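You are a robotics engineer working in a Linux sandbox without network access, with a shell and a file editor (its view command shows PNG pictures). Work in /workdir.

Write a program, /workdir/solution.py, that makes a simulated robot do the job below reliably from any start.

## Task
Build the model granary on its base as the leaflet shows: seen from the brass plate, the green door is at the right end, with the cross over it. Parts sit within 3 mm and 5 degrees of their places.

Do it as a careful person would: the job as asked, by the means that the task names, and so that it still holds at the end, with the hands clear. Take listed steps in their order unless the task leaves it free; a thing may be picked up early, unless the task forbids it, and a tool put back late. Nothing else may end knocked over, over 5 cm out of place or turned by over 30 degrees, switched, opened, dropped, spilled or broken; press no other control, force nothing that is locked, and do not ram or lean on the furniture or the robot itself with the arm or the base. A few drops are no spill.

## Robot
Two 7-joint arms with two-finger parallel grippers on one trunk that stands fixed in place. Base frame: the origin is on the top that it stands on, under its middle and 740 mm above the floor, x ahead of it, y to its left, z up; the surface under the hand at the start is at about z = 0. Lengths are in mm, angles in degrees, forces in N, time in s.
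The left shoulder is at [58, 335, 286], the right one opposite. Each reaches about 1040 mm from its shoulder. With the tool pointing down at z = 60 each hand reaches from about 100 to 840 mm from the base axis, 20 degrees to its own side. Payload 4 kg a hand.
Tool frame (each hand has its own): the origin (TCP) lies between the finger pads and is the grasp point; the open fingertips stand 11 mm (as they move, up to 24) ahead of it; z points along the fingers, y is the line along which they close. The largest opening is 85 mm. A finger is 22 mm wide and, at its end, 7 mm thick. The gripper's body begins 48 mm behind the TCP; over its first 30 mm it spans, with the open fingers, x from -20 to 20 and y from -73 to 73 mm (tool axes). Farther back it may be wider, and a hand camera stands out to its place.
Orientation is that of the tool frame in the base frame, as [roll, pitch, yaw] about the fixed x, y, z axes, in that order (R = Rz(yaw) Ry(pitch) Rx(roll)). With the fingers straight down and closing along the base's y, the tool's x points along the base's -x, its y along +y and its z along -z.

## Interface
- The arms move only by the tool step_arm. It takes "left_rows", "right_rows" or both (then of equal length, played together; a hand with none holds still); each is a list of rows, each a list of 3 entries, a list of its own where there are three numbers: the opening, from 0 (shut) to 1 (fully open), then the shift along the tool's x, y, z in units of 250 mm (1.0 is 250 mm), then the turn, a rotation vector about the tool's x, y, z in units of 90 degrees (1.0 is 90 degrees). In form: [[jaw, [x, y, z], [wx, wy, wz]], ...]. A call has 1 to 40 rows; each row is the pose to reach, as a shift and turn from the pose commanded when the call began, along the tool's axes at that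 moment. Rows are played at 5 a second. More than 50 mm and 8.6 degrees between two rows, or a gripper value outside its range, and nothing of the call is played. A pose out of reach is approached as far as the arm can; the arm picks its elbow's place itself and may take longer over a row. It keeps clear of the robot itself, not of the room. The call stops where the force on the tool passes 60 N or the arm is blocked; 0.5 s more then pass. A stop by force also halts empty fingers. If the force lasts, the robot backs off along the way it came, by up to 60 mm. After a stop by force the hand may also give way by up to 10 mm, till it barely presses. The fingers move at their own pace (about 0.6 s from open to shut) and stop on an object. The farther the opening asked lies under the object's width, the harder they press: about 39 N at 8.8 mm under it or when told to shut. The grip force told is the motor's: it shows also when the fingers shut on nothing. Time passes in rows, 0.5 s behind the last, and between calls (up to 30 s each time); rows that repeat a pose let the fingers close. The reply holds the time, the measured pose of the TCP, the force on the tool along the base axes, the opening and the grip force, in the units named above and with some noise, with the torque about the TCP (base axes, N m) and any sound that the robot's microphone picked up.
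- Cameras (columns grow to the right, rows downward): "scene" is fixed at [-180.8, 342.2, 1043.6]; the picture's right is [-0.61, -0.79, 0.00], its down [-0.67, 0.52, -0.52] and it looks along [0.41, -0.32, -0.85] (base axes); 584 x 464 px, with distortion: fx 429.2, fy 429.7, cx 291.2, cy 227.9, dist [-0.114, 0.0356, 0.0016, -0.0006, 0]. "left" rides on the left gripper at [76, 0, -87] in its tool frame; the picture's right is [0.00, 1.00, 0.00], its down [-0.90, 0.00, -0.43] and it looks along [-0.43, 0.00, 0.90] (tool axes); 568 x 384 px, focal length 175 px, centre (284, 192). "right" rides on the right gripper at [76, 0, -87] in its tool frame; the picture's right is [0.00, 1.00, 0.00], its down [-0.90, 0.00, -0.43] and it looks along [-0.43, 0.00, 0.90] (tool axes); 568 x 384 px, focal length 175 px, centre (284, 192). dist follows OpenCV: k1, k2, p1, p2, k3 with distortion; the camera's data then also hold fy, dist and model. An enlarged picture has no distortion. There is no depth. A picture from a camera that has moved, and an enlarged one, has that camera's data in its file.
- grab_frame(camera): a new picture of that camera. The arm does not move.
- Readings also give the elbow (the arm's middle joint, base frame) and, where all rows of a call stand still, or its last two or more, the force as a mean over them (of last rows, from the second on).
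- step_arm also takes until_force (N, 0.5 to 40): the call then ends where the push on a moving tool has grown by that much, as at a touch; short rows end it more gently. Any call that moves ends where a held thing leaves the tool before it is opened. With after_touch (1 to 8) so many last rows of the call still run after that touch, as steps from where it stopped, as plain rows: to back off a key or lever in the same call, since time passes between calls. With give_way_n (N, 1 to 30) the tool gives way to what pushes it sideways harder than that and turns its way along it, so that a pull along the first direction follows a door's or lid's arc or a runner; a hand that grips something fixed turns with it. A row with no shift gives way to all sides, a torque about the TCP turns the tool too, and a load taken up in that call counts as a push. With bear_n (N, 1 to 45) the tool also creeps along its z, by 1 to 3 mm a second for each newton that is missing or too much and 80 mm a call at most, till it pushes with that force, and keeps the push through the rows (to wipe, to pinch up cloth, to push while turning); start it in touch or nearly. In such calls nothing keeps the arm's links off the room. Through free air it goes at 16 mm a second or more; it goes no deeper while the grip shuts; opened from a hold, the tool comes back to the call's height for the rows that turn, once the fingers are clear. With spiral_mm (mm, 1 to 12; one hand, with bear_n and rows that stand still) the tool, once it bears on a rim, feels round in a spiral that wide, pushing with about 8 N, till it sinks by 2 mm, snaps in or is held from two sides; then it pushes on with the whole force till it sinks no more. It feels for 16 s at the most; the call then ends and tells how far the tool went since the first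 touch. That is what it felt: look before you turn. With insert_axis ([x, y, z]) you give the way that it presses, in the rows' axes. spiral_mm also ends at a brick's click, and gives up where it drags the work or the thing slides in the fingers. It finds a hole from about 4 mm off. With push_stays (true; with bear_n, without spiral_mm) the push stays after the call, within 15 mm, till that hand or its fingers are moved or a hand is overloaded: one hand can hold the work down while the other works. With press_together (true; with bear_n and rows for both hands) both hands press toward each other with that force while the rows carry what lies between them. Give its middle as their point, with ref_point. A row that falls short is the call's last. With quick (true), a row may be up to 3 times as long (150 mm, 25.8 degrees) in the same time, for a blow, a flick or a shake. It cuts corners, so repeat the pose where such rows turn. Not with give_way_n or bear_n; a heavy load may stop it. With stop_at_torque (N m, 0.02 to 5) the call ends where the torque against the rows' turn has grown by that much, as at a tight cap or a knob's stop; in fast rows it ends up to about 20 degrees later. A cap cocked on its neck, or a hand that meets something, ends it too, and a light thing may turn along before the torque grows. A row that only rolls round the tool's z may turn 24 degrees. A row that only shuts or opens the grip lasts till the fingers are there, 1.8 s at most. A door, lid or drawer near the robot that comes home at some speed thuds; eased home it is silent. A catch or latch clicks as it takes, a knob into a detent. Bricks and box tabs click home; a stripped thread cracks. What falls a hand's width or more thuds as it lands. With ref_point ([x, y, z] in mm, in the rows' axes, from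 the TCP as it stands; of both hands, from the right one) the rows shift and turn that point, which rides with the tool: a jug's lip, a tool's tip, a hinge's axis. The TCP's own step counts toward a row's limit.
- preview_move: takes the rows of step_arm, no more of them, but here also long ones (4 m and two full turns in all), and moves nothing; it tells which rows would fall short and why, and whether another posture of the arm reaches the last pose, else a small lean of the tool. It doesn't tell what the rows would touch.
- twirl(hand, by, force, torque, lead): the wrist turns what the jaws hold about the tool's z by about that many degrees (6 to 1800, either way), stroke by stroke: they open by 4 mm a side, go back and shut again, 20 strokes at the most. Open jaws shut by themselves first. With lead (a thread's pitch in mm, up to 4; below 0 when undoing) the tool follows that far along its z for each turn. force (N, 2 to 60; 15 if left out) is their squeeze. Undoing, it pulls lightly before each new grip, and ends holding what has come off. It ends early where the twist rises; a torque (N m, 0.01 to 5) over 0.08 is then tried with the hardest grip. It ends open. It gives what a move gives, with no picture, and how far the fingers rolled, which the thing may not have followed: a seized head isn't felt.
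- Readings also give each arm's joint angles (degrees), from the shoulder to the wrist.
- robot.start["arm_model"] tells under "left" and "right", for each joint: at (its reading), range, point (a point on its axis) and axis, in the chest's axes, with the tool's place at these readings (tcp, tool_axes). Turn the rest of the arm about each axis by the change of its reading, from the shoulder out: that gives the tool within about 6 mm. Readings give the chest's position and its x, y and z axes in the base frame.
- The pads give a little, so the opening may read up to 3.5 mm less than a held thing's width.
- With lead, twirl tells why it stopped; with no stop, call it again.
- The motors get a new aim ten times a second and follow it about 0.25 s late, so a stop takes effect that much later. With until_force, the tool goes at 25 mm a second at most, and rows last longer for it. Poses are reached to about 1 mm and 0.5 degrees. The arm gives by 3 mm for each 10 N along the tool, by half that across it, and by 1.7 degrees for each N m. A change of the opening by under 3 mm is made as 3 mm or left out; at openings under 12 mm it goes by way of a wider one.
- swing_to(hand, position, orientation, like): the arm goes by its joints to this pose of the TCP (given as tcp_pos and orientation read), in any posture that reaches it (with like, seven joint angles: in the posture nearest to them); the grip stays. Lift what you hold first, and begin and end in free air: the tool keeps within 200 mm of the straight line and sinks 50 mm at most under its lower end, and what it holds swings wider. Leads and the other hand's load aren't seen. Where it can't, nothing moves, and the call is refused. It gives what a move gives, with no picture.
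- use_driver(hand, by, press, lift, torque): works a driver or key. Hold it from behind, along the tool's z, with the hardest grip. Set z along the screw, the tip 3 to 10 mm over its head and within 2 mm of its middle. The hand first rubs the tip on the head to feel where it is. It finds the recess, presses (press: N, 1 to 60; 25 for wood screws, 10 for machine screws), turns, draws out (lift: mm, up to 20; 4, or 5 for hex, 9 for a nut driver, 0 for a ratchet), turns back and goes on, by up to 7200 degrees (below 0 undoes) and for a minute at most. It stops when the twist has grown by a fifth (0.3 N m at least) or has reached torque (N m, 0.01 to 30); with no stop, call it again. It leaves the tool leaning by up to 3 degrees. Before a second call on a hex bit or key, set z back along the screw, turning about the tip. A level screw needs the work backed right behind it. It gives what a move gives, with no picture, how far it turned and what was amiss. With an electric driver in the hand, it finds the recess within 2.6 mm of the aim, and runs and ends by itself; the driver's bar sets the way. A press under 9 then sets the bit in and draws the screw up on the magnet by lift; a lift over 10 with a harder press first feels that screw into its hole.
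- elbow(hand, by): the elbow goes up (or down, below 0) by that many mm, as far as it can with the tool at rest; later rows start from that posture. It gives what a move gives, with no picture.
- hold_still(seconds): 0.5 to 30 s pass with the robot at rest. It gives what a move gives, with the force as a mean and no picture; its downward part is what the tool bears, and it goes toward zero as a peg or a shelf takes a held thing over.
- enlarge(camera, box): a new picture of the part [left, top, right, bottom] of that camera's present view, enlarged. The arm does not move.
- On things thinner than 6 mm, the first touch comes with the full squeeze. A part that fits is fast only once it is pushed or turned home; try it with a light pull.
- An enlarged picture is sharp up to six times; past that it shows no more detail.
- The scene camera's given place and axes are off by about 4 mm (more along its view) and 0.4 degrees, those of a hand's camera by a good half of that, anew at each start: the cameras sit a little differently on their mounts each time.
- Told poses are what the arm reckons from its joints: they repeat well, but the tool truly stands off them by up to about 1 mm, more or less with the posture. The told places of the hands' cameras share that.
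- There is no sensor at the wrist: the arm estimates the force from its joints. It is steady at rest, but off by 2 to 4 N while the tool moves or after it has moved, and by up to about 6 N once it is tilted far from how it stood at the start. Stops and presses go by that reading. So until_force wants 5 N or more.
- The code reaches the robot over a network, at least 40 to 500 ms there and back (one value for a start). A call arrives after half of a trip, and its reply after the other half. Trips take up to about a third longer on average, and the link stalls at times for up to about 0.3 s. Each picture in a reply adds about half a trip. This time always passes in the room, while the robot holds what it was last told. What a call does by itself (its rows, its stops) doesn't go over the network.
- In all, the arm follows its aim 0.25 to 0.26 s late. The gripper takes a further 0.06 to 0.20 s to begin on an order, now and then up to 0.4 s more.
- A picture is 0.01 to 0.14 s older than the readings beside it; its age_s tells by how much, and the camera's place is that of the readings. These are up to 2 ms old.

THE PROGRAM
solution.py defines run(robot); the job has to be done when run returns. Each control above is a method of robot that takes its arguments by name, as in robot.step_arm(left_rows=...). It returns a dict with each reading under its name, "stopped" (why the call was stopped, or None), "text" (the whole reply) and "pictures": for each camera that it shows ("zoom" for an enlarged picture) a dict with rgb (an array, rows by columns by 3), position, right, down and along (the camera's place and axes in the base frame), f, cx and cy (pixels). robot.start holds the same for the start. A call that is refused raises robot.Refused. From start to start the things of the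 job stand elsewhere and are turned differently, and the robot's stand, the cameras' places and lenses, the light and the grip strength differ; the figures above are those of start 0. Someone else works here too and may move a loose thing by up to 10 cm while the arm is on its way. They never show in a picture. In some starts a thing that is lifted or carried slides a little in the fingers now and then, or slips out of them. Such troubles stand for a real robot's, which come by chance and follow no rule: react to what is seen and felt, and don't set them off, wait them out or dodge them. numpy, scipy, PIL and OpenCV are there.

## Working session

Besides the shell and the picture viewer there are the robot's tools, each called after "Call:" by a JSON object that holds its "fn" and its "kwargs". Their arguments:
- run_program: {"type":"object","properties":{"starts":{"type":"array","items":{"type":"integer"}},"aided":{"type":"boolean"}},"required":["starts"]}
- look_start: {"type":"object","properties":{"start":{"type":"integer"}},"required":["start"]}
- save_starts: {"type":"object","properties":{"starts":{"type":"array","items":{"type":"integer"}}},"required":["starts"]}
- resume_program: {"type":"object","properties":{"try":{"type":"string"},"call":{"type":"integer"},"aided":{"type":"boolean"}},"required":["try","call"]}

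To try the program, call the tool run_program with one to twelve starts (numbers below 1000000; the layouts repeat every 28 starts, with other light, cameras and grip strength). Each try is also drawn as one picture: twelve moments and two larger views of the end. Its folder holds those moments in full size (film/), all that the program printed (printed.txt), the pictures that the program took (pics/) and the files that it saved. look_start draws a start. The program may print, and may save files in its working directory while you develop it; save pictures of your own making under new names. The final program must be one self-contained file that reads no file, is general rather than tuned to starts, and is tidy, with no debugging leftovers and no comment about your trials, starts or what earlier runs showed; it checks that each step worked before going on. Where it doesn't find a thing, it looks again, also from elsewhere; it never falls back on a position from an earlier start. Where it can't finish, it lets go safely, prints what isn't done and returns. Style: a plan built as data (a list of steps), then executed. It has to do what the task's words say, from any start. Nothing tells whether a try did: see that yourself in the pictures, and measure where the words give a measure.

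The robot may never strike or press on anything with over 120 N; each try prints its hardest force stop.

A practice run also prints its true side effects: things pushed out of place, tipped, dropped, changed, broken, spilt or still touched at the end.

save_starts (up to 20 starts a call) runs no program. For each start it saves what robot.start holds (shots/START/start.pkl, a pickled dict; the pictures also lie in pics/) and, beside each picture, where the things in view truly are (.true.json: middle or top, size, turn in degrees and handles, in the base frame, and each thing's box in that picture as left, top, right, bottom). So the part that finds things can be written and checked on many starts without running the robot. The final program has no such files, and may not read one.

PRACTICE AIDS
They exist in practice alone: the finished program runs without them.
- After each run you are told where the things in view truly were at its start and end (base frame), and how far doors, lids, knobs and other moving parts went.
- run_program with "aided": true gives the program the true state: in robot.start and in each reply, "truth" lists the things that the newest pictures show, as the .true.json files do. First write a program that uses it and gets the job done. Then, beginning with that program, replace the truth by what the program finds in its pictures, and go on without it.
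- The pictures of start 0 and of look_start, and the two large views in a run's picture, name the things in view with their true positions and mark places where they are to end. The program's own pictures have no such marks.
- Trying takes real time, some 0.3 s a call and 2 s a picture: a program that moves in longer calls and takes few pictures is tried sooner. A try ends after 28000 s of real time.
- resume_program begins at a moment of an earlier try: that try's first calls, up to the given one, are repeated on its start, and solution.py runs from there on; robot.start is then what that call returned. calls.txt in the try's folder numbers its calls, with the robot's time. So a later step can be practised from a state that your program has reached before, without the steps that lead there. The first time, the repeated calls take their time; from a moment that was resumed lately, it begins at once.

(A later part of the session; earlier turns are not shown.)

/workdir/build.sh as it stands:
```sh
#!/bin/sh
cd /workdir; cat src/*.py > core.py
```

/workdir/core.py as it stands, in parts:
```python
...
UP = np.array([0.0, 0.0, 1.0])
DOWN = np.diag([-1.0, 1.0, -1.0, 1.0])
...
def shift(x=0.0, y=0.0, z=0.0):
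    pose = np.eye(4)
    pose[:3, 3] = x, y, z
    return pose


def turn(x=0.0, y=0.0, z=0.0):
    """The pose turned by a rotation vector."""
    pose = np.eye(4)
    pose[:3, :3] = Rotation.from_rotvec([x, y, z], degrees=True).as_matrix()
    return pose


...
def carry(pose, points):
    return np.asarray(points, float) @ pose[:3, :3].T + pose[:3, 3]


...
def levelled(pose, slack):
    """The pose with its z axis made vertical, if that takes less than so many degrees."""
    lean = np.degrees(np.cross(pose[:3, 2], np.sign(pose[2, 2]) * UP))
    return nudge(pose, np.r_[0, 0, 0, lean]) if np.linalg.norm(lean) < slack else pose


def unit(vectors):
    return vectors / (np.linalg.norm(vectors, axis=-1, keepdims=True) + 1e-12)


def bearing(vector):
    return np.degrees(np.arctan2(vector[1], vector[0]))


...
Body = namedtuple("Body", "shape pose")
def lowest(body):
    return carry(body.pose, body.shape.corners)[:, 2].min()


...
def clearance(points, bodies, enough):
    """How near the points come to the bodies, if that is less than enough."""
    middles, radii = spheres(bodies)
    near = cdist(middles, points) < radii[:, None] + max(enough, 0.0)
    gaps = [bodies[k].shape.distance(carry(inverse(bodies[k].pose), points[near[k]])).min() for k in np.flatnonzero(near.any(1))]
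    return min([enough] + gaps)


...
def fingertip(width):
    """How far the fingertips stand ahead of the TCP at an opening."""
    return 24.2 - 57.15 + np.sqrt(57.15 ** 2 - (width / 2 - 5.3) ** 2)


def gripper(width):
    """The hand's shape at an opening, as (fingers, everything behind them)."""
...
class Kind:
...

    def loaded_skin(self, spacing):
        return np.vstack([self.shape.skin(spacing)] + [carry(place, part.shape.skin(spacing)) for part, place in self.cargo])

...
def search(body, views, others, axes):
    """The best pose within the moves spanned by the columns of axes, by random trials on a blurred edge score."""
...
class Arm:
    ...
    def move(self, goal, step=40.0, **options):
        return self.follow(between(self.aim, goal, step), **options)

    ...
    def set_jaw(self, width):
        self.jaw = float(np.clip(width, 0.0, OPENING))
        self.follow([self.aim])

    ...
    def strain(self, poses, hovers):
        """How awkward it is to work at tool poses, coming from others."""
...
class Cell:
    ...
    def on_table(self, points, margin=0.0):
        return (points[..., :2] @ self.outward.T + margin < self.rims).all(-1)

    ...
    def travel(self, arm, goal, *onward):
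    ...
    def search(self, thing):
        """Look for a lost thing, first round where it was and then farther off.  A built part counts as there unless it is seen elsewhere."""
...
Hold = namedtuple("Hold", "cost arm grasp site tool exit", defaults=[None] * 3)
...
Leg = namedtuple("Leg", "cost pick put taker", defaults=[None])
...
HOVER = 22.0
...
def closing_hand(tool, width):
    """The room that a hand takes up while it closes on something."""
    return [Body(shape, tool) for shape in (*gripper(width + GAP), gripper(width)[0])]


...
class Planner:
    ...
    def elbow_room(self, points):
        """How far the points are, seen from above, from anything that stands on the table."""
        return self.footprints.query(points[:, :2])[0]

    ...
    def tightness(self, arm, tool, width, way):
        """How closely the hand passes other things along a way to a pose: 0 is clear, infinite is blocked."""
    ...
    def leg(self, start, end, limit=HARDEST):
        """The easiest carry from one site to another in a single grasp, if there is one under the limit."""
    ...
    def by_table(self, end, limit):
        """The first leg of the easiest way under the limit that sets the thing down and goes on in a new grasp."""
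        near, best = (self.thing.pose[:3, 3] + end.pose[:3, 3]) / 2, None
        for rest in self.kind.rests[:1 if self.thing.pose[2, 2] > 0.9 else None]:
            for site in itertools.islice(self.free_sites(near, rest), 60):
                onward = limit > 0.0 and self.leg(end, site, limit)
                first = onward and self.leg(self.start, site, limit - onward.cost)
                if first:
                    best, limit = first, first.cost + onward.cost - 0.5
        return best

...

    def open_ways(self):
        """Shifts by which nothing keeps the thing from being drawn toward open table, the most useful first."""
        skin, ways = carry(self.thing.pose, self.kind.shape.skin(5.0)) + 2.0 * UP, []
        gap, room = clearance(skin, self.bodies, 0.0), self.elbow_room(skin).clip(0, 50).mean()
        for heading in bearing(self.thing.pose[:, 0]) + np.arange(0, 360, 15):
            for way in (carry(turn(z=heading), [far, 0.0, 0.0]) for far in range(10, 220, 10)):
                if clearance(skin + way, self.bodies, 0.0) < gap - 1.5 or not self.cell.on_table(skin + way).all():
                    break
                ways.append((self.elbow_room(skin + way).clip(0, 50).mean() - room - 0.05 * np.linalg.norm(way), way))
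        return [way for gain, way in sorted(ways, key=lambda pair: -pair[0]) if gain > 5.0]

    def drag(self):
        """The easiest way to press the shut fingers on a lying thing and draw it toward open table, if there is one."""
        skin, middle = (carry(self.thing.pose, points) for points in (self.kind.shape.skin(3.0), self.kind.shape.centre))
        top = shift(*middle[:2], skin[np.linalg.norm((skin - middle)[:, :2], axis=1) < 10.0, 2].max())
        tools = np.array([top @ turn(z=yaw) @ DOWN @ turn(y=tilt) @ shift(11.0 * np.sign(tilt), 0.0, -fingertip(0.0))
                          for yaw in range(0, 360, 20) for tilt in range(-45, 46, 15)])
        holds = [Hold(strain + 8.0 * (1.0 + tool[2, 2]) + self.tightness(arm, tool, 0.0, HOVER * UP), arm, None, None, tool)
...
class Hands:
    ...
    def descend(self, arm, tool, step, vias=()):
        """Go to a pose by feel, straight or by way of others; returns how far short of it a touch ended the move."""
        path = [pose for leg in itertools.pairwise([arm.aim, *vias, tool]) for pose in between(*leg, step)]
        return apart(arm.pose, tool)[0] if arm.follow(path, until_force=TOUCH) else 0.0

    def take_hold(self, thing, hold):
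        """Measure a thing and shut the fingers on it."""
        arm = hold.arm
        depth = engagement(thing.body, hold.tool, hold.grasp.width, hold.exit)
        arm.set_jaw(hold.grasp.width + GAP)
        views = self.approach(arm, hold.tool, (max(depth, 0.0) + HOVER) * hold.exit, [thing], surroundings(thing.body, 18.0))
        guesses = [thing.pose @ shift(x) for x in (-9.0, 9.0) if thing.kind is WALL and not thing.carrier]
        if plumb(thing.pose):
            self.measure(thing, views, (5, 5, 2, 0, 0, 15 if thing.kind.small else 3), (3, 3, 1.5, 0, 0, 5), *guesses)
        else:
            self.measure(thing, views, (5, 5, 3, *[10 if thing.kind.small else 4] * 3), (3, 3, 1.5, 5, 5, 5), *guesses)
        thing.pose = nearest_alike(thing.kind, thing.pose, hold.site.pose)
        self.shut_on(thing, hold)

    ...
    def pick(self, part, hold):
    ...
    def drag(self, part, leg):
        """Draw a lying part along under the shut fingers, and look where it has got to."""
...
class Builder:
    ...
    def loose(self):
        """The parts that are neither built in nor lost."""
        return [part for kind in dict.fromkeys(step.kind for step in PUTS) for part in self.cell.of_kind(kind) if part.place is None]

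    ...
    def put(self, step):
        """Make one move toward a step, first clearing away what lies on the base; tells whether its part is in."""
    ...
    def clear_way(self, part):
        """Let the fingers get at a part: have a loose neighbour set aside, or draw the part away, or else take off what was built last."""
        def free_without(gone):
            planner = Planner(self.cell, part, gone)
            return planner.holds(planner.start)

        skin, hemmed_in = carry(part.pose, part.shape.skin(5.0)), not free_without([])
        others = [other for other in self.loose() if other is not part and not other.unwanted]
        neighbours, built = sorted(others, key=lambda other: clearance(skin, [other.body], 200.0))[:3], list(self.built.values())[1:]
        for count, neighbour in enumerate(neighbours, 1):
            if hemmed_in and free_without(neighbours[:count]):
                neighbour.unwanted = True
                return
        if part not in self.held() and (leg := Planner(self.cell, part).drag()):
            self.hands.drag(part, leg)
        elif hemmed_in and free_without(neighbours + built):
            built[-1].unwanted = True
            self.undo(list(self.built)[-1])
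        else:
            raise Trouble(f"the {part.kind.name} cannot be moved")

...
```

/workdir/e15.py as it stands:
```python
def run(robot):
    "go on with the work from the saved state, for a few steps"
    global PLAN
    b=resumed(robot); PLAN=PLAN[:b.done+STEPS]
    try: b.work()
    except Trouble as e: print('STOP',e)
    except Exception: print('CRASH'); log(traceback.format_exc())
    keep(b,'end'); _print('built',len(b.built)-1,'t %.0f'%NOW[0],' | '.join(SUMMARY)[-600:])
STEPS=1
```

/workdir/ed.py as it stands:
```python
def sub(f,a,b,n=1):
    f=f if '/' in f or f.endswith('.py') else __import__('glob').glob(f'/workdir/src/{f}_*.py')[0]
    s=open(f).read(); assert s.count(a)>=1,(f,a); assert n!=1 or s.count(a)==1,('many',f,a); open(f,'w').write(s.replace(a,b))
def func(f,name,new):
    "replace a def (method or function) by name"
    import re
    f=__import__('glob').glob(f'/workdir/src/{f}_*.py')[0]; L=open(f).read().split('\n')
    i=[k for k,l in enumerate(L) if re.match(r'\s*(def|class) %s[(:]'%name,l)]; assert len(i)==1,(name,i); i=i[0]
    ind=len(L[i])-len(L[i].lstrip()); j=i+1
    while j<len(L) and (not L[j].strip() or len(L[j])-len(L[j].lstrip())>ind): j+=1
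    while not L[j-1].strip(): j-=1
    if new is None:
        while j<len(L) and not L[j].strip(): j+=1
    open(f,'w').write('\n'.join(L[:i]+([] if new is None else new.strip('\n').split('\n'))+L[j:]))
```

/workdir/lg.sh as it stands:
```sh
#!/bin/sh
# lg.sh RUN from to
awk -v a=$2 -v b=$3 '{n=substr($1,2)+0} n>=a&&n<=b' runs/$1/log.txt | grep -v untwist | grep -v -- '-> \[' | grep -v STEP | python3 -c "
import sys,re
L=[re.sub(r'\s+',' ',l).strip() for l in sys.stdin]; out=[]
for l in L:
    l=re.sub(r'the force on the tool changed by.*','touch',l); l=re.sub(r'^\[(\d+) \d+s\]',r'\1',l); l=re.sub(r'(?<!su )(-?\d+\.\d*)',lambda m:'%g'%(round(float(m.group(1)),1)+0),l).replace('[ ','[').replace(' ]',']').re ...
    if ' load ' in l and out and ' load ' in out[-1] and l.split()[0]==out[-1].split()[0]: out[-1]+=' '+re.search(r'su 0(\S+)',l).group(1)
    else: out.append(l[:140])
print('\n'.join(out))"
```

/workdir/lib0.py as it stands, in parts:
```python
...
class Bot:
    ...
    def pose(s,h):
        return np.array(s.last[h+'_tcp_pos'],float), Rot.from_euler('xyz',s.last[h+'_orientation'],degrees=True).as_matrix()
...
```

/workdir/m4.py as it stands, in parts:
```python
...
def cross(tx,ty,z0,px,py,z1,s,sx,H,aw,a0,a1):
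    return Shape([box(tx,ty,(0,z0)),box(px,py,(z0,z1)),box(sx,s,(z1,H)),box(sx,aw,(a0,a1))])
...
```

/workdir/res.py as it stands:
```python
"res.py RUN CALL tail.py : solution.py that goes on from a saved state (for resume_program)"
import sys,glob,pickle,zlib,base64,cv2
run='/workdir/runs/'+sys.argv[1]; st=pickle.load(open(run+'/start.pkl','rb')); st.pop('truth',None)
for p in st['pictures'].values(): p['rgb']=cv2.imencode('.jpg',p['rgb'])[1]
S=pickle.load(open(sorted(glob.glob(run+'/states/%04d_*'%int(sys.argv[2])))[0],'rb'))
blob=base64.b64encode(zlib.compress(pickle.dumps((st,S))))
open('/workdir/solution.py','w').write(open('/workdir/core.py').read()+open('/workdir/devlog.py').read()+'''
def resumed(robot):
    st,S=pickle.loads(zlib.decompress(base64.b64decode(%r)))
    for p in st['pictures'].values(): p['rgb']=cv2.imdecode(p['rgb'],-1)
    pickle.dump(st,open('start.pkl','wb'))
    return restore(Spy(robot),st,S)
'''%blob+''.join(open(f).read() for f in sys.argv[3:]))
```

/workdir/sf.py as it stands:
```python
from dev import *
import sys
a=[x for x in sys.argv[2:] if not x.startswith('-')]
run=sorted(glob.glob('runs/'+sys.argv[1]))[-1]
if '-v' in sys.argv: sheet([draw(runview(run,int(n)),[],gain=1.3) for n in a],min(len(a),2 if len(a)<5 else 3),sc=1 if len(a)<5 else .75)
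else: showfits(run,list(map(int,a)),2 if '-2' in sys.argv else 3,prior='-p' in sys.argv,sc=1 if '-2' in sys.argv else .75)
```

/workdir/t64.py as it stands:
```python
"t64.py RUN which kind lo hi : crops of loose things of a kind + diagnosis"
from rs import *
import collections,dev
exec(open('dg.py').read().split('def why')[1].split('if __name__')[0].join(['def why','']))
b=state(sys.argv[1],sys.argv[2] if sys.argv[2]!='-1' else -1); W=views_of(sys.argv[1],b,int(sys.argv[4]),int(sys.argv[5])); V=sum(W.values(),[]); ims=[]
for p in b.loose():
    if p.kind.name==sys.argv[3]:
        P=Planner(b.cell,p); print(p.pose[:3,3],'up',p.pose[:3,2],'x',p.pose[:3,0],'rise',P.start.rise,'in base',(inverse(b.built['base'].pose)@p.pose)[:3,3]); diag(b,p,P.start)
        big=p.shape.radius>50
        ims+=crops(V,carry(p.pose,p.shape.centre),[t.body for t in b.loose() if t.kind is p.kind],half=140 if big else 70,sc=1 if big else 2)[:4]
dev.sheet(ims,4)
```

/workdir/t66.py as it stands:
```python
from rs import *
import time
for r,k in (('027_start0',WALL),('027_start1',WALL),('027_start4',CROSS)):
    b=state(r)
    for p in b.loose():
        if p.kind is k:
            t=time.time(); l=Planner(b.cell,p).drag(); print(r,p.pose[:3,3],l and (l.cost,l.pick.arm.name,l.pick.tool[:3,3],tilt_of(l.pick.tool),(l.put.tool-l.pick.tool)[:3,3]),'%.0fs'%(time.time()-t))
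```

```bash
cd /workdir; ./lg.sh $(ls runs | tail -1) 0 9999 | grep -v home_in | cut -c1-140 | head -50
```

```text
975 jaw 0 -> 0 27N F [0.2 2.1 -0.1]
983 step_arm STOP stopped in row 11 (right hand): touch
983 descend short 9.4 err [0.4 -0.9 9.3 -0.1 0 -0.2] F [0.2 1.3 2.1]
984 BEAR {'stopped': None, "right joints allow a turn about the tool's z of": [170, -210]}
986 search cross [467.2 -29.3 8]
1009 found cross [426.7 -44.1 10.3] up [0.4 0.9 -0.1] lost []
1009 clear_way cross []
1010 jaw 0 -> 0 28N F [1.9 -0.2 -1.3]
1018 step_arm STOP stopped in row 10 (right hand): touch
1018 descend short 7.5 err [-0.2 -1 7.5 -0.2 -0.1 -0.1] F [-0.6 0.9 1]
1019 BEAR {'stopped': None, "right joints allow a turn about the tool's z of": [180, -210]}
1021 search cross [465.1 -33.1 10.3]
1043 found cross [433.8 -40 11] up [0.4 0.9 -0.1] lost []
1043 clear_way cross []
1043 pick cross [433.8 -40 11] left cost 4.4 tilt 57 width 16.1 rise 0 exit [0 0 1]
1053 fit#0 measure cross [-0.3 0.1 -0.9 -1.6 -5.1 0] su 0.67 n 305
1059 descend short 0 err [0.1 -0.1 -0.2 0.1 -0.1 0.1] F [2.3 -2.5 2.6]
1060 jaw 6.1 -> 16.1 34N F [2.1 -2.2 2.1]
1063 fit#1 load cross [0.2 -0.1 -1.1 0 0 -0.2] su 0.52 n 142 .42 .11 .52 .52 .43 .31 .38 .28
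1063 set_down cross [484.9 -53.9 0] up [0 0 1] cost 1 tilt 40
1068 fit#10 load cross [0.5 -0.4 0.8 0 0 0] su 0.47 n 136 .35 .23 .51 .52 .49 .37 .44 .33
1069 descend short 0 err [0.2 1.1 -1.2 0.2 0.1 -0.1] F [0.6 -1.3 0.3]
1070 descend short 0 err [0 0.6 -0.3 0.2 0.1 -0.1] F [3 -1.3 0.3]
1072 pick cross [484.9 -53.9 0] right cost 0 tilt 0 width 7.9 rise 0 exit [0 0 1]
1086 fit#19 measure cross [-1.7 -2.7 0.1 0 0 2.1] su 0.07 n 264
1086 PRINT cross: the cross is not where it was
1088 search cross [484.9 -53.9 0]
1109 found cross [480.7 -60.1 10.9] up [-0.5 -0.9 -0.1] lost []
1109 pick cross [480.7 -60.1 10.9] right cost 0.1 tilt 15 width 16.1 rise 0 exit [0 0 1]
1121 fit#20 measure cross [1.3 0.7 0 2.3 2.8 0.2] su 0.63 n 381
1125 descend short 0 err [-0.6 0.2 -0.5 -0.2 -0.3 0.2] F [1.7 1.2 2.2]
1126 jaw 6.1 -> 16.1 31N F [3 2.6 3.4]
1129 fit#21 load cross [0.3 0.1 -1.3 0 0.1 0] su 0.47 n 189 .43 .11 .51 .51 .49 .37 .19 .29
1129 set_down cross [509.9 -158.9 9.6] up [0 1 -0.1] cost 0.2 tilt 15
1134 fit#30 load cross [-0.5 -0.2 -0.7 0 0 0.1] su 0.52 n 188 .50 .27 .54 .54 .45 .25 .30 .32
1135 descend short 0 err [-0.6 -0.6 -1.1 0 -0.4 0.4] F [1.2 2.4 -0.3]
1136 descend short 0 err [-0.6 -0.1 1.6 0.1 -0.4 0.4] F [-0.7 0.7 4.9]
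1138 pick cross [509.9 -158.9 9.6] right cost 1.2 tilt 45 width 34 rise 0 exit [0 0 1]
1147 fit#39 measure cross [-0.5 -0.5 0.8 -1.4 -0.2 0.2] su 0.54 n 321
1150 descend short 0 err [0.4 -0.5 -0.2 -0.1 -0.1 0.2] F [1.2 1.7 0.1]
1151 jaw 24 -> 33.9 31N F [1.3 1.6 0.2]
1154 fit#40 load cross [-0.2 0 0.4 0 0 -0.3] su 0.39 n 233 .20 .15 .60 .60 .31 .62 .29 .26
1163 fit#49 measure roof [0.3 -0.2 -0.1 0 0 0.1] su 0.71 n 202
1164 fit#50 load cross [0.1 0.1 -0.1 0.1 -0.3 0.3] su 0.62 n 268 .52 .24 .62 .62 .31 .62 .29 .27
1166 descend short 0 err [0 0.1 0.6 0 -0.2 0.3] F [2.1 1.3 -0.5]
1172 fit#59 measure cross [-0.8 0 1 -0.2 0.1 -0.5] su 0.64 n 382
1172 fit#60 measure cross [-0.5 0.2 1.3 -0.2 -0.1 -0.2] su 0.63 n 382
1172 placed cross off [-0.5 0.2 1.3 -0.2 -0.2 -0.2] in base [103.5 -1 196.6]
```

```bash
cd /workdir; export OMP_NUM_THREADS=1; python3 - <<'E'
from ed import *
func('i','open_ways','''
    def open_ways(self):
        """Shifts by which nothing keeps the thing from going toward open table: the best of each heading, the most useful first."""
        skin, ways = carry(self.thing.pose, self.kind.shape.skin(5.0)) + 2.0 * UP, []
        gap, room = clearance(skin, self.bodies, 0.0), self.elbow_room(skin).clip(0, 50).mean()

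        def free(way):
            return clearance(skin + way, self.bodies, 0.0) > gap - 1.5 and self.cell.on_table(skin + way).all()

        def gain(way):
            return self.elbow_room(skin + way).clip(0, 50).mean() - room - 0.08 * np.linalg.norm(way)

        for heading in bearing(self.thing.pose[:, 0]) + np.arange(0, 360, 15):
            reached = itertools.takewhile(free, (carry(turn(z=heading), [far, 0.0, 0.0]) for far in range(10, 220, 10)))
            ways.append(max(reached, key=gain, default=np.zeros(3)))
        return sorted((way for way in ways if gain(way) > 3.0), key=gain, reverse=True)
''')
func('i','drag','''
    def push(self):
        """A way to set the shut fingers behind a lying thing, as low as they go, and push it toward open table."""
        skin, middle = (carry(self.thing.pose, points) for points in (self.kind.shape.skin(3.0), self.kind.shape.centre))
        shade = np.vstack([skin - drop * UP for drop in (0.0, 10.0, 20.0)])
        for way in self.open_ways() if np.ptp(skin[:, 2]) < 45.0 else ():
            heights = skin[np.abs(np.cross(unit(way), skin - middle)[:, 2]) < 7.0, 2]
            for height, tilt in itertools.product(np.arange(max(heights.min(), 0.0) + 2.0, heights.max() - 2.0, 2.0), (0, 15, 30, 45)):
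                legs = []
                for yaw, side in itertools.product(range(0, 360, 90), (1, -1) if tilt else (0,)):
                    tool = shift(*middle[:2], height) @ turn(z=bearing(way) + yaw) @ DOWN @ turn(y=side * tilt) @ shift(11.0 * side, 0.0, -fingertip(0.0))
                    while clearance(shade, closing_hand(tool, 0.0)[::2], 3.0) < 3.0:
                        tool = shift(*-2.0 * unit(way)) @ tool
                    for arm in self.cell.arms:
                        cost = arm.strain(tool[None], tool[None])[0] + sum(self.tightness(arm, tool, 0.0, one) for one in (2 * HOVER * UP, way))
                        legs.append(Leg(cost, *(Hold(cost, arm, None, None, pose) for pose in (tool, shift(*way) @ tool))))
                if min(leg.cost for leg in legs) < 12.0:
                    return min(legs, key=lambda leg: leg.cost)
        return None
''')
func('k','drag','''
    def push(self, part, leg):
        """Push a lying part along with the shut fingers, and look where it has got to."""
        arm = leg.pick.arm
        arm.set_jaw(0.0)
        self.cell.travel(arm, shift(z=2 * HOVER) @ leg.pick.tool, leg.pick.tool, leg.put.tool)
        if not self.descend(arm, leg.pick.tool, 4.0):
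            self.descend(arm, leg.put.tool, 5.0)
            part.pose = shift(*(arm.pose - leg.pick.tool)[:2, 3]) @ part.pose
        arm.move(shift(*2 * HOVER * UP - 5.0 * unit((leg.put.tool - leg.pick.tool)[:3, 3])) @ arm.aim, 12.0)
        self.cell.search(part)
''')
sub('l','.drag()','.push()'); sub('l','hands.drag(','hands.push('); sub('l','or draw the part away','or push the part away')
sub('i','''        for rest in self.kind.rests[:1 if self.thing.pose[2, 2] > 0.9 else None]:
''','''        for rest in self.kind.rests[:1] if self.thing.pose[2, 2] > 0.9 else self.kind.rests[::-1]:
            limit -= self.kind.regrasp if best and rest[2, 2] > 0.9 else 0.0
''')
E
sh build.sh; sed -i 's/drag()/push()/; s/l.cost,/round(float(l.cost),1),/; s/tilt_of(l.pick.tool)/round(tilt_of(l.pick.tool))/' t66.py; python3 t66.py;  python3 res.py 027_start1 923 e15.py
```

```text
027_start0 [ 515.72 -512.87   20.74] None 11s
027_start0 [ 617.78 -504.16   21.38] (8.6, 'right', array([ 532.33, -502.1 ,   50.68]), 0, array([138.96, -17.  ,   0.  ])) 2s
027_start1 [ 565.59 -399.44    3.13] (0.2, 'right', array([ 516.85, -281.35,   34.05]), 0, array([  31.42, -207.64,    0.  ])) 0s
027_start4 [418.45 -40.46   8.03] None 19s
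```

```bash
cd /workdir; export OMP_NUM_THREADS=1; python3 - <<'E'
from ed import *
func('i','push','''
    def push(self):
        """A way to set the shut fingers behind a lying thing, as low as they go, and push it toward open table."""
        skin, middle = (carry(self.thing.pose, points) for points in (self.kind.shape.skin(3.0), self.kind.shape.centre))
        shade, fingers = np.vstack([skin - drop * UP for drop in (0.0, 10.0, 20.0)]), gripper(0.0)[0]
        ways = self.open_ways() if np.ptp(skin[:, 2]) < 45.0 else ()
        for way, height, tilt in itertools.product(ways, max(skin[:, 2].min(), 0.0) + np.array([2.0, 5.0, 9.0, 14.0]), (0, 15, 30)):
            legs = []
            for yaw, side, aside in itertools.product(range(0, 360, 90), {tilt, -tilt}, (0.0, 5.0, -5.0)):
                tool = shift(*middle[:2]) @ turn(z=bearing(way)) @ shift(y=aside) @ turn(z=yaw) @ DOWN @ turn(y=side) @ shift(z=-fingertip(0.0))
                tool = shift(z=height - lowest(Body(fingers, tool))) @ tool
                line = [shift(*-back * unit(way)) @ tool for back in np.arange(0.0, self.kind.shape.radius + 50.0, 3.0)]
                line = list(itertools.takewhile(lambda pose: clearance(shade, [Body(fingers, pose)], 7.0) < 7.0, line))
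                for arm in self.cell.arms if line and clearance(skin, [Body(fingers, pose) for pose in line], 0.0) < -2.5 else ():
                    cost = abs(aside) / 5.0 + arm.strain(line[-1][None], line[:1])[0]
                    if cost < 12.0:
                        cost += sum(self.tightness(arm, line[-1], 0.0, one) for one in (2 * HOVER * UP, way))
                        legs.append(Leg(cost, *(Hold(cost, arm, None, None, pose) for pose in (line[-1], shift(*way) @ line[-1]))))
            if any(leg.cost < 12.0 for leg in legs):
                return min(legs, key=lambda leg: leg.cost)
        return None
''')
E
sh build.sh; python3 t66.py;  python3 res.py 027_start1 923 e15.py
```

```text
027_start0 [ 515.72 -512.87   20.74] None 17s
027_start0 [ 617.78 -504.16   21.38] (4.5, 'right', array([ 629.92, -489.96,   49.38]), 15, array([-193.27,  -82.14,    0.  ])) 9s
027_start1 [ 565.59 -399.44    3.13] (1.4, 'right', array([ 517.45, -285.31,   25.95]), 0, array([  31.42, -207.64,    0.  ])) 0s
027_start4 [418.45 -40.46   8.03] (1.1, 'right', array([449.92, -57.87,  28.24]), 30, array([  4.46, 119.92,   0.  ])) 18s
```

Call:
{"fn": "resume_program", "kwargs": {"try": "027_start1", "call": 923, "aided": true}}

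```text
start 1: the program ran to its end; ended at 1326 s after 55 calls; force stops 0; side effects: none; picture: runs/033_start1/film.png
truly, at the start (base frame, mm): granary base middle [215.0, -184.0, 11.0], turned -90.0 degrees; granary pillar middle [246.0, 438.0, 39.0], turned -46.0 degrees; pillar capstone middle [363.0, -87.0, 6.0], turned -143.0 degrees; granary pillar middle [341.0, -164.0, 39.0], turned 14.0 degrees; pillar capstone middle [343.0, 68.0, 6.0], turned -17.0 degrees; granary pillar middle [450.0, 35.0, 39.0], turned 97.0 degrees; pillar capstone middle [83.0, 229.0, 6.0], turned -89.0 degrees; granary pillar middle [7.0, 182.0, 39.0], turned -142.0 degrees; pillar capstone middle [300.0, 199.0, 6.0], turned 113.0 degrees; granary pillar middle [433.0, -64.0, 39.0], turned -142.0 degrees; pillar capstone middle [357.0, 396.0, 6.0], turned 156.0 degrees; granary pillar middle [141.0, 411.0, 39.0], turned 80.0 degrees; pillar capstone middle [258.0, 266.0, 6.0], turned 22.0 degrees; granary floor middle [252.0, -508.0, 19.0], turned -75.0 degrees; door gable middle [467.0, -346.0, 59.0], turned 101.0 degrees; plain gable middle [478.0, -401.0, 59.0], turned -79.0 degrees
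truly, at the end (base frame, mm): granary base middle [215.0, -184.0, 11.0], turned -90.0 degrees; granary pillar middle [245.0, -262.0, 50.0], turned 90.0 degrees; pillar capstone middle [186.0, -107.0, 73.0], turned 6.0 degrees; granary pillar middle [187.0, -106.0, 50.0], turned -90.0 degrees; pillar capstone middle [245.0, -106.0, 73.0], turned -35.0 degrees; granary pillar middle [187.0, -184.0, 50.0], turned 90.0 degrees; pillar capstone middle [244.0, -186.0, 73.0], turned -52.0 degrees; granary pillar middle [244.0, -185.0, 50.0], turned -90.0 degrees; pillar capstone middle [186.0, -185.0, 73.0], turned -64.0 degrees; granary pillar middle [244.0, -106.0, 50.0], turned 90.0 degrees; pillar capstone middle [245.0, -262.0, 73.0], turned 64.0 degrees; granary pillar middle [186.0, -262.0, 50.0], turned 90.0 degrees; pillar capstone middle [186.0, -261.0, 73.0], turned -39.0 degrees; granary floor middle [215.0, -185.0, 97.0], turned 90.0 degrees; door gable middle [215.0, -289.0, 133.0], turned -90.0 degrees; plain gable middle [215.0, -81.0, 133.0], turned 90.0 degrees
built 16 t 1326 960:back wall: wall is not where it was | 978:back wall: wall cannot be moved | 978:back wall: wall cannot be moved | 978:back wall: wall cannot be moved | 978:back wall: wall cannot be moved | 978:back wall: wall cannot be moved | 978:back wall: wall cannot be moved | 978:back wall: wall cannot be moved | 978:STOP no way is left for back wall
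```

```bash
cd /workdir; ./lg.sh $(ls runs | tail -1) 0 9999 | grep -v home_in | cut -c1-140 | head -60
```

```text
924 jaw 0 -> 0 34N F [1.4 3.3 -1.6]
928 descend short 0 err [-0.1 -1.3 0.9 -0.2 0.2 -0.3] F [1.7 0.8 1.7]
930 descend short 0 err [-0.7 -1.6 1.1 -0.1 0.1 -0.3] F [0.7 3.5 -0.6]
931 search wall [596.3 -608.6 3.1]
947 found wall [536.8 -604 2] up [1 0.1 0] lost []
947 clear_way wall []
947 pick wall [536.8 -604 2] right cost 1.7 tilt 2 width 64.5 rise 16 exit [0 0 1]
954 fit#0 measure wall [0.6 0.1 1.1 -0.1 -0.8 -0.2] su 0.72 n 268
954 fit#1 measure wall [-0.7 8.9 1.1 -0.1 -0.8 -0.2] su 0.72 n 268
954 fit#2 measure wall [0.5 1.5 1.1 0 -0.8 -0.2] su 0.62 n 249
957 descend short 0 err [0.5 0.5 0 -0.1 -0.4 -0.1] F [-1 1.2 -0.3]
960 PRINT back wall: the wall is not where it was
962 search wall [537.4 -603.8 3.1]
978 found wall [609 -593.7 5.2] up [-1 -0.1 -0.1] lost []
978 PRINT back wall: the wall cannot be
978 PRINT back wall: the wall cannot be
978 PRINT back wall: the wall cannot be
978 PRINT back wall: the wall cannot be
978 PRINT back wall: the wall cannot be
978 PRINT back wall: the wall cannot be
978 PRINT back wall: the wall cannot be
978 PRINT STOP no way is left for back wall
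```

```bash
cd /workdir; export OMP_NUM_THREADS=1; grep -A22 "^#958" runs/033_start1/replies.txt | grep -i "right_gripper_w\|right_finger\|right_ft_force\|^#"; python3 t64.py 033_start1 -1 wall 962 978; cp v/a.png /tmp/s1.png; python3 sf.py 033_start1 0 -2; python3 -c "
import cv2,numpy as np
I=[cv2.imread(f) for f in ('v/a.png','/tmp/s1.png')]; I=[cv2.copyMakeBorder(i,0,0,0,1136-i.shape[1],0) for i in I]; cv2.imwrite('v/a.png',np.vstack(I))"
```

```text
#958 step_arm {'right_rows': 1} time: 1306.3
right_ft_force: [-0.4, 1.2, 3.7]
right_gripper_width: 54.5
right_finger_force: 1.2
#959 step_arm {'right_rows': 1} time: 1308.0
[ 608.99 -593.66    5.25] up [-0.99 -0.15 -0.05] x [ 0.15 -0.99  0.  ] rise 16.0 in base [408.71 394.75   6.92]
   left of 4100 {} 0 []
   right of 4100 {} 0 []
```

View /workdir/v/a.png

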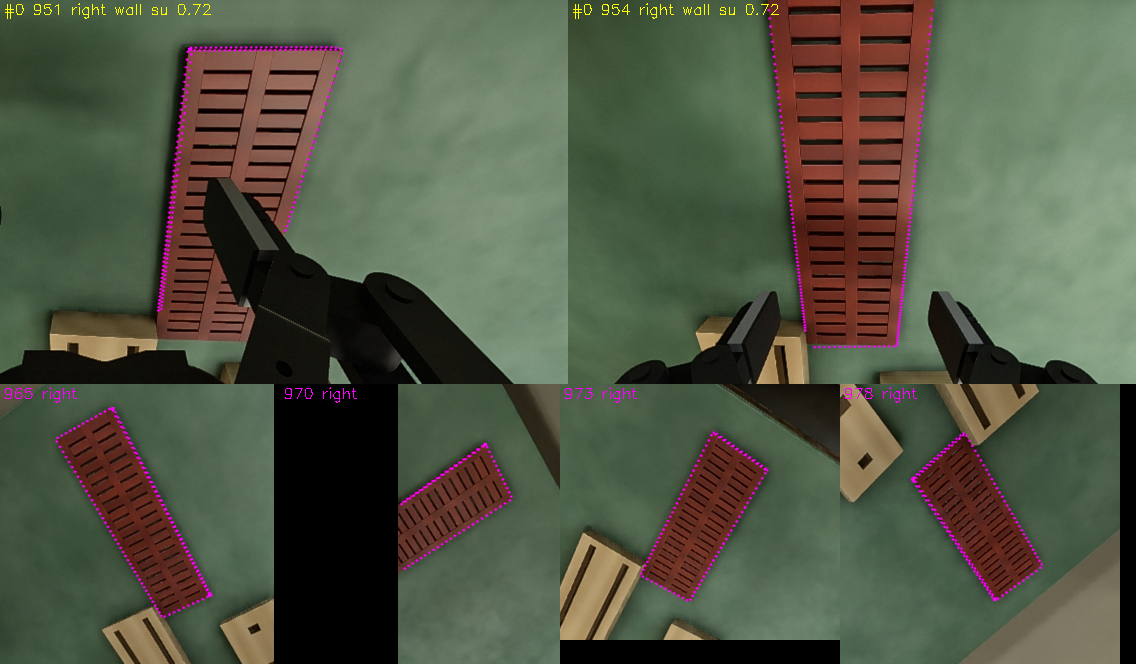

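```bash
cd /workdir; for n in 954 956 957 958 959; do grep -A20 "^#$n " runs/033_start1/replies.txt | head -21 | grep -i "right_gripper_w\|right_tcp\|right_ori\|right_ft_force" | tr '\n' ' '; echo; done; grep -A20 "^#93[78] " runs/027_start0/replies.txt | grep -i "right_gripper_w\|right_tcp\|right_ori\|right_ft_force" | tr '\n' ' '; grep -n "def levelled" -A12 src/a_geom.py; grep -n "def plumb" -A5 src/a_geom.py; grep "width 64.5" runs/0[12]*/log.txt | cut -c1-150
```

```text
right_tcp_pos: [561.0, -556.6, 33.4] right_orientation: [-178.0, 0.0, -81.6] right_ft_force: [-0.2, 1.2, -0.3] right_gripper_width: 78.0 
right_tcp_pos: [562.0, -554.8, 34.3] right_orientation: [-177.3, 0.0, -81.6] right_ft_force: [0.3, 1.2, -1.8] right_gripper_width: 78.0 
right_tcp_pos: [562.5, -554.2, 20.9] right_orientation: [-177.3, 0.0, -81.6] right_ft_force: [-1.0, 1.2, -0.3] right_gripper_width: 78.0 
right_tcp_pos: [563.9, -555.1, 24.5] right_orientation: [-176.9, -0.1, -81.7] right_ft_force: [-0.4, 1.2, 3.7] right_gripper_width: 54.5 
right_tcp_pos: [564.0, -554.9, 24.6] right_orientation: [-176.8, -0.1, -81.6] right_ft_force: [-0.5, 1.5, -1.1] right_gripper_width: 78.0 
right_tcp_pos: [578.0, -424.4, 38.3] right_orientation: [-173.1, 0.2, 98.6] right_ft_force: [-0.5, -0.1, 0.2] right_gripper_width: 78.1 right_tcp_pos: [576.4, -424.7, 38.8] right_orientation: [-173.2, 0.2, 98.6] right_ft_force: [-0.4, 0.6, 3.2] right_gripper_width: 66.9 85:def levelled(pose, slack):
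86-    """The pose with its z axis made vertical, if that takes less than so many degrees."""
87-    lean = np.degrees(np.cross(pose[:3, 2], np.sign(pose[2, 2]) * UP))
88-    return nudge(pose, np.r_[0, 0, 0, lean]) if np.linalg.norm(lean) < slack else pose
89-
90-
91-def unit(vectors):
92-    return vectors / (np.linalg.norm(vectors, axis=-1, keepdims=True) + 1e-12)
93-
94-
95-def bearing(vector):
96-    return np.degrees(np.arctan2(vector[1], vector[0]))
97-
80:def plumb(pose):
81-    """Whether a pose's z axis is vertical."""
82-    return abs(pose[2, 2]) > 0.9995
83-
84-
85-def levelled(pose, slack):
runs/027_start0/log.txt:[923 1140s]  pick wall [ 615.41 -504.23   21.43] right cost 4.7 tilt 8 width 64.5 rise 4 exit [0. 0. 1.]
runs/027_start8/log.txt:[860 1083s]  pick wall [514.59 -42.79  27.81] right cost 1.1 tilt 13 width 64.5 rise 50 exit [0. 0. 1.]
runs/027_start8/log.txt:[902 1180s]  pick wall [467.56 102.77  24.67] left cost 1.1 tilt 12 width 64.5 rise 0 exit [0. 0. 1.]
```

```bash
cd /workdir; export OMP_NUM_THREADS=1; grep -n "plumb\|levelled" src/*.py | cut -c1-170; ./lg.sh 027_start8 860 972 | grep -v "home_in\|descend short 0" | cut -c1-130
```

```text
src/a_geom.py:80:def plumb(pose):
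src/a_geom.py:85:def levelled(pose, slack):
src/h_cell.py:334:            part.pose, part.lost = levelled(pose, 85.0 / part.shape.radius), False
src/k_build.py:150:        if plumb(thing.pose):
860 found wall [514.6 -42.8 27.8] up [-0.9 -0.4 -0.2] lost []
860 pick wall [514.6 -42.8 27.8] right cost 1.1 tilt 13 width 64.5 rise 50 exit [0 0 1]
868 fit#318 measure wall [-0.8 -1.4 -0.2 0.1 1.9 0.6] su 0.73 n 282
871 jaw 54.5 -> 66 44N F [-1.5 0.4 1.6]
874 fit#319 load wall [-0.2 -0.1 0.8 0 0 0.1] su 0.83 n 126 .74 .38 .82 .81
874 hand_over wall right [566.6 -51.6 252.7] [0.2 0.8 -0.5] [0.4 -0.5 -0.8]
882 swing_to STOP stopped (right hand): the held thing left the tool; the commanded pose is now the measured one []
882 SLIP wall at [525.9 -47.6 210] width 54.5
882 PRINT front wall: the wall slipped out of the fingers
884 search wall [525.9 -47.6 210]
902 found wall [467.6 102.8 24.7] up [0.9 -0.5 -0.2] lost []
902 pick wall [467.6 102.8 24.7] left cost 1.1 tilt 12 width 64.5 rise 0 exit [0 0 1]
914 fit#324 measure wall [0.1 0.1 0.7 0.1 0 0] su 0.72 n 194
918 jaw 54.5 -> 65.7 43N F [0.2 -0.4 2.3]
921 fit#325 load wall [-0.3 -0.1 -0.9 0 0.1 -0.2] su 0.80 n 73 .26 .04 .82 .77
921 hand_over wall left [554.7 146.8 291.5] [0.4 -0.3 -0.8] [0 0.9 -0.4]
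921 PRINT front wall: the left arm finds no way to [555 147 292]
921 hand_over wall left [460.3 0.5 283.4] [0.8 -0.2 -0.5] [-0.3 0.5 -0.8]
927 pick wall [437.1 -38.6 251.6] right cost 0.2 tilt 35 width 6.1 rise 0 exit [0.3 -0.5 0.8]
935 fit#330 measure wall [2 -2.9 -0.7 -1.2 -3 -0.1] su 0.77 n 182
938 jaw -3.9 -> 5.9 42N F [0.2 0.1 0.3]
942 fit#331 load wall [-0.2 -0.3 0.3 -0.1 0 -0.2] su 0.87 n 232 .87 .86
956 fit#334 measure door gable [1.8 1 -0.5 0 0 0] su 0.76 n 309
956 fit#335 measure plain gable [0.7 -1.2 -1.3 0 0 0.2] su 0.70 n 202
958 fit#336 load wall [0.1 0 -0.1 0 0 0.1] su 0.86 n 242 .86 .87
962 fit#339 load wall [-0.1 -0.1 -0.3 0 0 0.1] su 0.89 n 243 .89 .88
969 fit#342 measure wall [-0.1 0.7 0.5 0.7 0 -0.1] su 0.81 n 274
969 fit#343 measure wall [0.8 0.9 0.9 0.7 0.3 0.1] su 0.79 n 271
969 placed front wall off [-0.3 0.8 1.3 0.6 0.5 0.1] in base [1.2 -34.8 94.2]
969 pick wall [528.8 -292.2 6.7] right cost 0 tilt 0 width 6.1 rise 12 exit [0 0 1]
```

```bash
cd /workdir; export OMP_NUM_THREADS=1; python3 - <<'E'
from ed import *
func('a','levelled',None)
sub('c','''    def loaded_skin(self''','''    def settled(self, pose):
        """The pose at rest on the table, or else on some level top, if a pose is very nearly that."""
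        middle = carry(pose, self.shape.centre)
        for rest, symmetry in itertools.product(self.rests, self.symmetries):
            up = pose[:3, :3] @ (rest @ symmetry)[2, :3]
            level = shift(*middle) @ turn(*np.degrees(np.cross(up, UP))) @ shift(*-middle) @ pose
            for choice, slack in ((shift(z=-lowest(Body(self.shape, level))) @ level, 4.0), (level, 1.5)):
                if up[2] > 0.98 and np.abs(carry(choice - pose, self.shape.corners)).max() < slack:
                    return choice
        return pose

    def loaded_skin(self''')
sub('h','levelled(pose, 85.0 / part.shape.radius)','part.kind.settled(pose)')
sub('k','''(3, 3, 1.5, 5, 5, 5), *guesses)
''','''(3, 3, 1.5, 5, 5, 5), *guesses)
            thing.pose = thing.kind.settled(thing.pose)
''')
E
sh build.sh; cat > e16.py <<'E'
_res=resumed
def resumed(robot):
    b=_res(robot)
    for t in b.loose(): t.pose=t.kind.settled(t.pose)
    return b
E
python3 res.py 033_start1 978 e15.py e16.py
```

```text
(no output)
```

Call:
{"fn": "resume_program", "kwargs": {"try": "033_start1", "call": 978, "aided": true}}

```text
start 1: the program ran to its end; ended at 2127 s after 424 calls; force stops 0; side effects: hg wall1 is still touched; picture: runs/034_start1/film.png
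truly, at the start (base frame, mm): granary base middle [215.0, -184.0, 11.0], turned -90.0 degrees; granary pillar middle [246.0, 438.0, 39.0], turned -46.0 degrees; pillar capstone middle [363.0, -87.0, 6.0], turned -143.0 degrees; granary pillar middle [341.0, -164.0, 39.0], turned 14.0 degrees; pillar capstone middle [343.0, 68.0, 6.0], turned -17.0 degrees; granary pillar middle [450.0, 35.0, 39.0], turned 97.0 degrees; pillar capstone middle [83.0, 229.0, 6.0], turned -89.0 degrees; granary pillar middle [7.0, 182.0, 39.0], turned -142.0 degrees; pillar capstone middle [300.0, 199.0, 6.0], turned 113.0 degrees; granary pillar middle [433.0, -64.0, 39.0], turned -142.0 degrees; pillar capstone middle [357.0, 396.0, 6.0], turned 156.0 degrees; granary pillar middle [141.0, 411.0, 39.0], turned 80.0 degrees; pillar capstone middle [258.0, 266.0, 6.0], turned 22.0 degrees; granary floor middle [252.0, -508.0, 19.0], turned -75.0 degrees; door gable middle [467.0, -346.0, 59.0], turned 101.0 degrees; plain gable middle [478.0, -401.0, 59.0], turned -79.0 degrees
truly, at the end (base frame, mm): granary base middle [215.0, -184.0, 11.0], turned -90.0 degrees; granary pillar middle [283.0, -368.0, 39.0], turned 0.0 degrees; pillar capstone middle [189.0, -173.0, 42.0], turned 1.0 degrees; granary pillar middle [187.0, -144.0, 38.0], turned -86.0 degrees; pillar capstone middle [240.0, -171.0, 42.0], turned -3.0 degrees; granary pillar middle [192.0, -227.0, 38.0], turned 94.0 degrees; pillar capstone middle [239.0, -252.0, 42.0], turned -5.0 degrees; granary pillar middle [241.0, -227.0, 38.0], turned -95.0 degrees; pillar capstone middle [194.0, -253.0, 42.0], turned 3.0 degrees; granary pillar middle [242.0, -143.0, 38.0], turned 87.0 degrees; pillar capstone middle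 [248.0, -367.0, 6.0], turned -67.0 degrees; granary pillar middle [185.0, -311.0, 32.0], turned -121.0 degrees; pillar capstone middle [193.0, -369.0, 6.0], turned 21.0 degrees; granary floor middle [221.0, -540.0, 19.0], turned 155.0 degrees; door gable middle [360.0, -606.0, 15.0], turned 155.0 degrees; roof cross middle [394.0, -180.0, 30.0], turned -73.0 degrees
built 11 t 2126 t should | 1094:back wall: right arm finds no way to [ 258. -470.   93.] | 1118:back wall: wall is not where it was | 1163:back wall: door gable is not where it was | 1190:back wall: door gable is not where it was | 1221:pillar 5: right arm finds no way to [ 283. -545.   93.] | 1236:pillar 5: pillar is not where it was | 1294:pillar 5: wall is not where it was | 1331:pillar 5: wall is not where it was | 1363:pillar 5: wall is not where it was | 1402:pillar 5: wall cannot be moved | 1402:pillar 5: wall cannot be moved | 1402:pillar 5: wall cannot be moved | 1402:STOP no way is left for pillar 5
```

```bash
cd /workdir; ./lg.sh $(ls runs | tail -1) 0 9999 | grep -v "home_in\|descend short 0" | cut -c1-140 | head -40
```

```text
978 pick wall [609 -593.6 3] right cost 1 tilt 0 width 64.5 rise 18 exit [0 0 1]
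987 fit#0 measure wall [0.7 -0.5 2.1 -0.4 -0.4 0.1] su 0.68 n 266
987 fit#1 measure wall [1 0.6 -0.2 -0.8 4.8 0] su 0.61 n 251
987 fit#2 measure wall [-0.5 7.1 2.7 0.3 -1.5 0.1] su 0.65 n 269
992 jaw 54.5 -> 66 42N F [0.2 2.2 1.3]
995 fit#3 load wall [0.5 0.1 0.7 0 -0.1 0] su 0.76 n 143 .77 .51 .85
995 hand_over wall right [503.6 -136.7 284.7] [0.4 0.4 -0.8] [-0.3 -0.8 -0.6]
1001 pick wall [461.6 -135.5 246.5] left cost 1.5 tilt 56 width 5.9 rise 0 exit [0.3 0.8 0.6]
1009 fit#7 measure wall [2.1 1.6 -3.2 -1 -2 -1] su 0.72 n 448
1009 fit#8 measure wall [4.7 -0.7 -2.6 -1.6 -2.5 -0.8] su 0.63 n 420
1009 fit#9 measure wall [1.9 1.6 -4 -1.4 -2.3 -0.9] su 0.59 n 505
1012 jaw -4.1 -> 6 40N F [-0.3 1.3 0.7]
1016 fit#10 load wall [-1.9 -5.4 -4 0 0 0] su 0.83 n 208 .72 .88
1028 fit#13 measure door gable [0.6 1.2 -1.1 0 0 0.2] su 0.71 n 227
1028 fit#14 measure plain gable [0.8 0.2 -0.8 0 0 -0.2] su 0.58 n 144
1030 fit#15 load wall [-0.3 0 1.1 0 0 0.2] su 0.76 n 208 .73 .79
1034 fit#18 load wall [-0.4 0 -0.2 0 0 0] su 0.75 n 211 .78 .81
1035 step_arm STOP stopped in row 14 (left hand): touch
1035 descend short 37.2 err [1 -1.7 37.2 0.9 -0.3 -0.4] F [0 0.8 1.8]
1037 fit#21 load wall [-0.7 0.1 -6.2 0 0 0.1] su 0.57 n 209 .68 .79
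1038 PRINT back wall: the wall does not go in
1044 fit#24 measure door gable [-0.1 -0.4 -1 0 0 -0.1] su 0.65 n 208
1044 fit#25 measure plain gable [-0.4 0.7 -0.2 0 0 0.1] su 0.66 n 91
1046 fit#26 load wall [-0.1 0 0.3 0 0 -0.1] su 0.82 n 194 .83 .86
1051 fit#29 load wall [-0.1 0 1.9 0 0 0] su 0.83 n 196 .81 .83
1058 fit#32 measure wall [-0.5 -1.1 1.2 -0.2 -0.1 0.2] su 0.87 n 234
1058 fit#33 measure wall [-0.1 -0.1 0.4 0.2 0 0.4] su 0.81 n 230
1058 PRINT back wall: the wall sits askew
1058 pick wall [252.6 -186.2 92.7] right cost 0 tilt 1 width 5.9 rise 0 exit [0 0 1]
1071 fit#34 measure wall [0.2 5 -1.1 0 0 0.1] su 0.74 n 188
1071 fit#35 measure wall [0.3 -3.2 -0.8 0 0 0.1] su 0.73 n 248
1071 fit#36 measure wall [0.3 -4 -0.9 0 0 0.1] su 0.77 n 188
1077 jaw -4.1 -> 6 41N F [1.7 1.5 1.3]
1081 fit#37 load wall [0.1 0.1 0 0 0 0.1] su 0.36 n 291 .36 .36
1081 PRINT back wall: the wall does not sit in the fingers as it should
1081 set_down wall [258.1 -470.2 0] up [0 0 1] cost 0.6 tilt 0
1094 PRINT back wall: the right arm finds no way to [258 -470 93]
1094 set_down wall [308.1 -520.2 0] up [0 0 1] cost 0 tilt 0
1108 fit#40 load wall [0.5 0.2 8.7 0 0 -0.2] su 0.21 n 327 .19 .21
1109 step_arm STOP stopped in row 7 (right hand): touch
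```

```bash
cd /workdir; export OMP_NUM_THREADS=1; python3 sf.py 034_start1 32 36 -2 && echo ok; grep "^\[1058\|^\[107[0-9]\|^\[108[0-9]" runs/034_start1/log.txt | grep -v "fit#\|untwist\|->" | cut -c1-160
```

```text
ok
[1058 1461s] PRINT back wall: the wall sits askew
[1058 1461s] STEP back wall
[1058 1461s]  pick wall [ 252.6  -186.21   92.65] right cost 0.0 tilt 1 width 5.9 rise 0 exit [0. 0. 1.]
[1075 1488s]    home_in err [-0.53  0.31 -0.2   0.28 -0.18  0.2 ]
[1076 1490s]    descend short 0.0 err [-0.33  0.21  0.01  0.28 -0.08  0.2 ] F [1.6 1.4 1.4]
[1081 1493s] PRINT back wall: the wall does not sit in the fingers as it should
[1081 1493s] STEP back wall
[1081 1493s]  set_down wall [ 258.12 -470.19    0.  ] up [0. 0. 1.] cost 0.6 tilt 0
```

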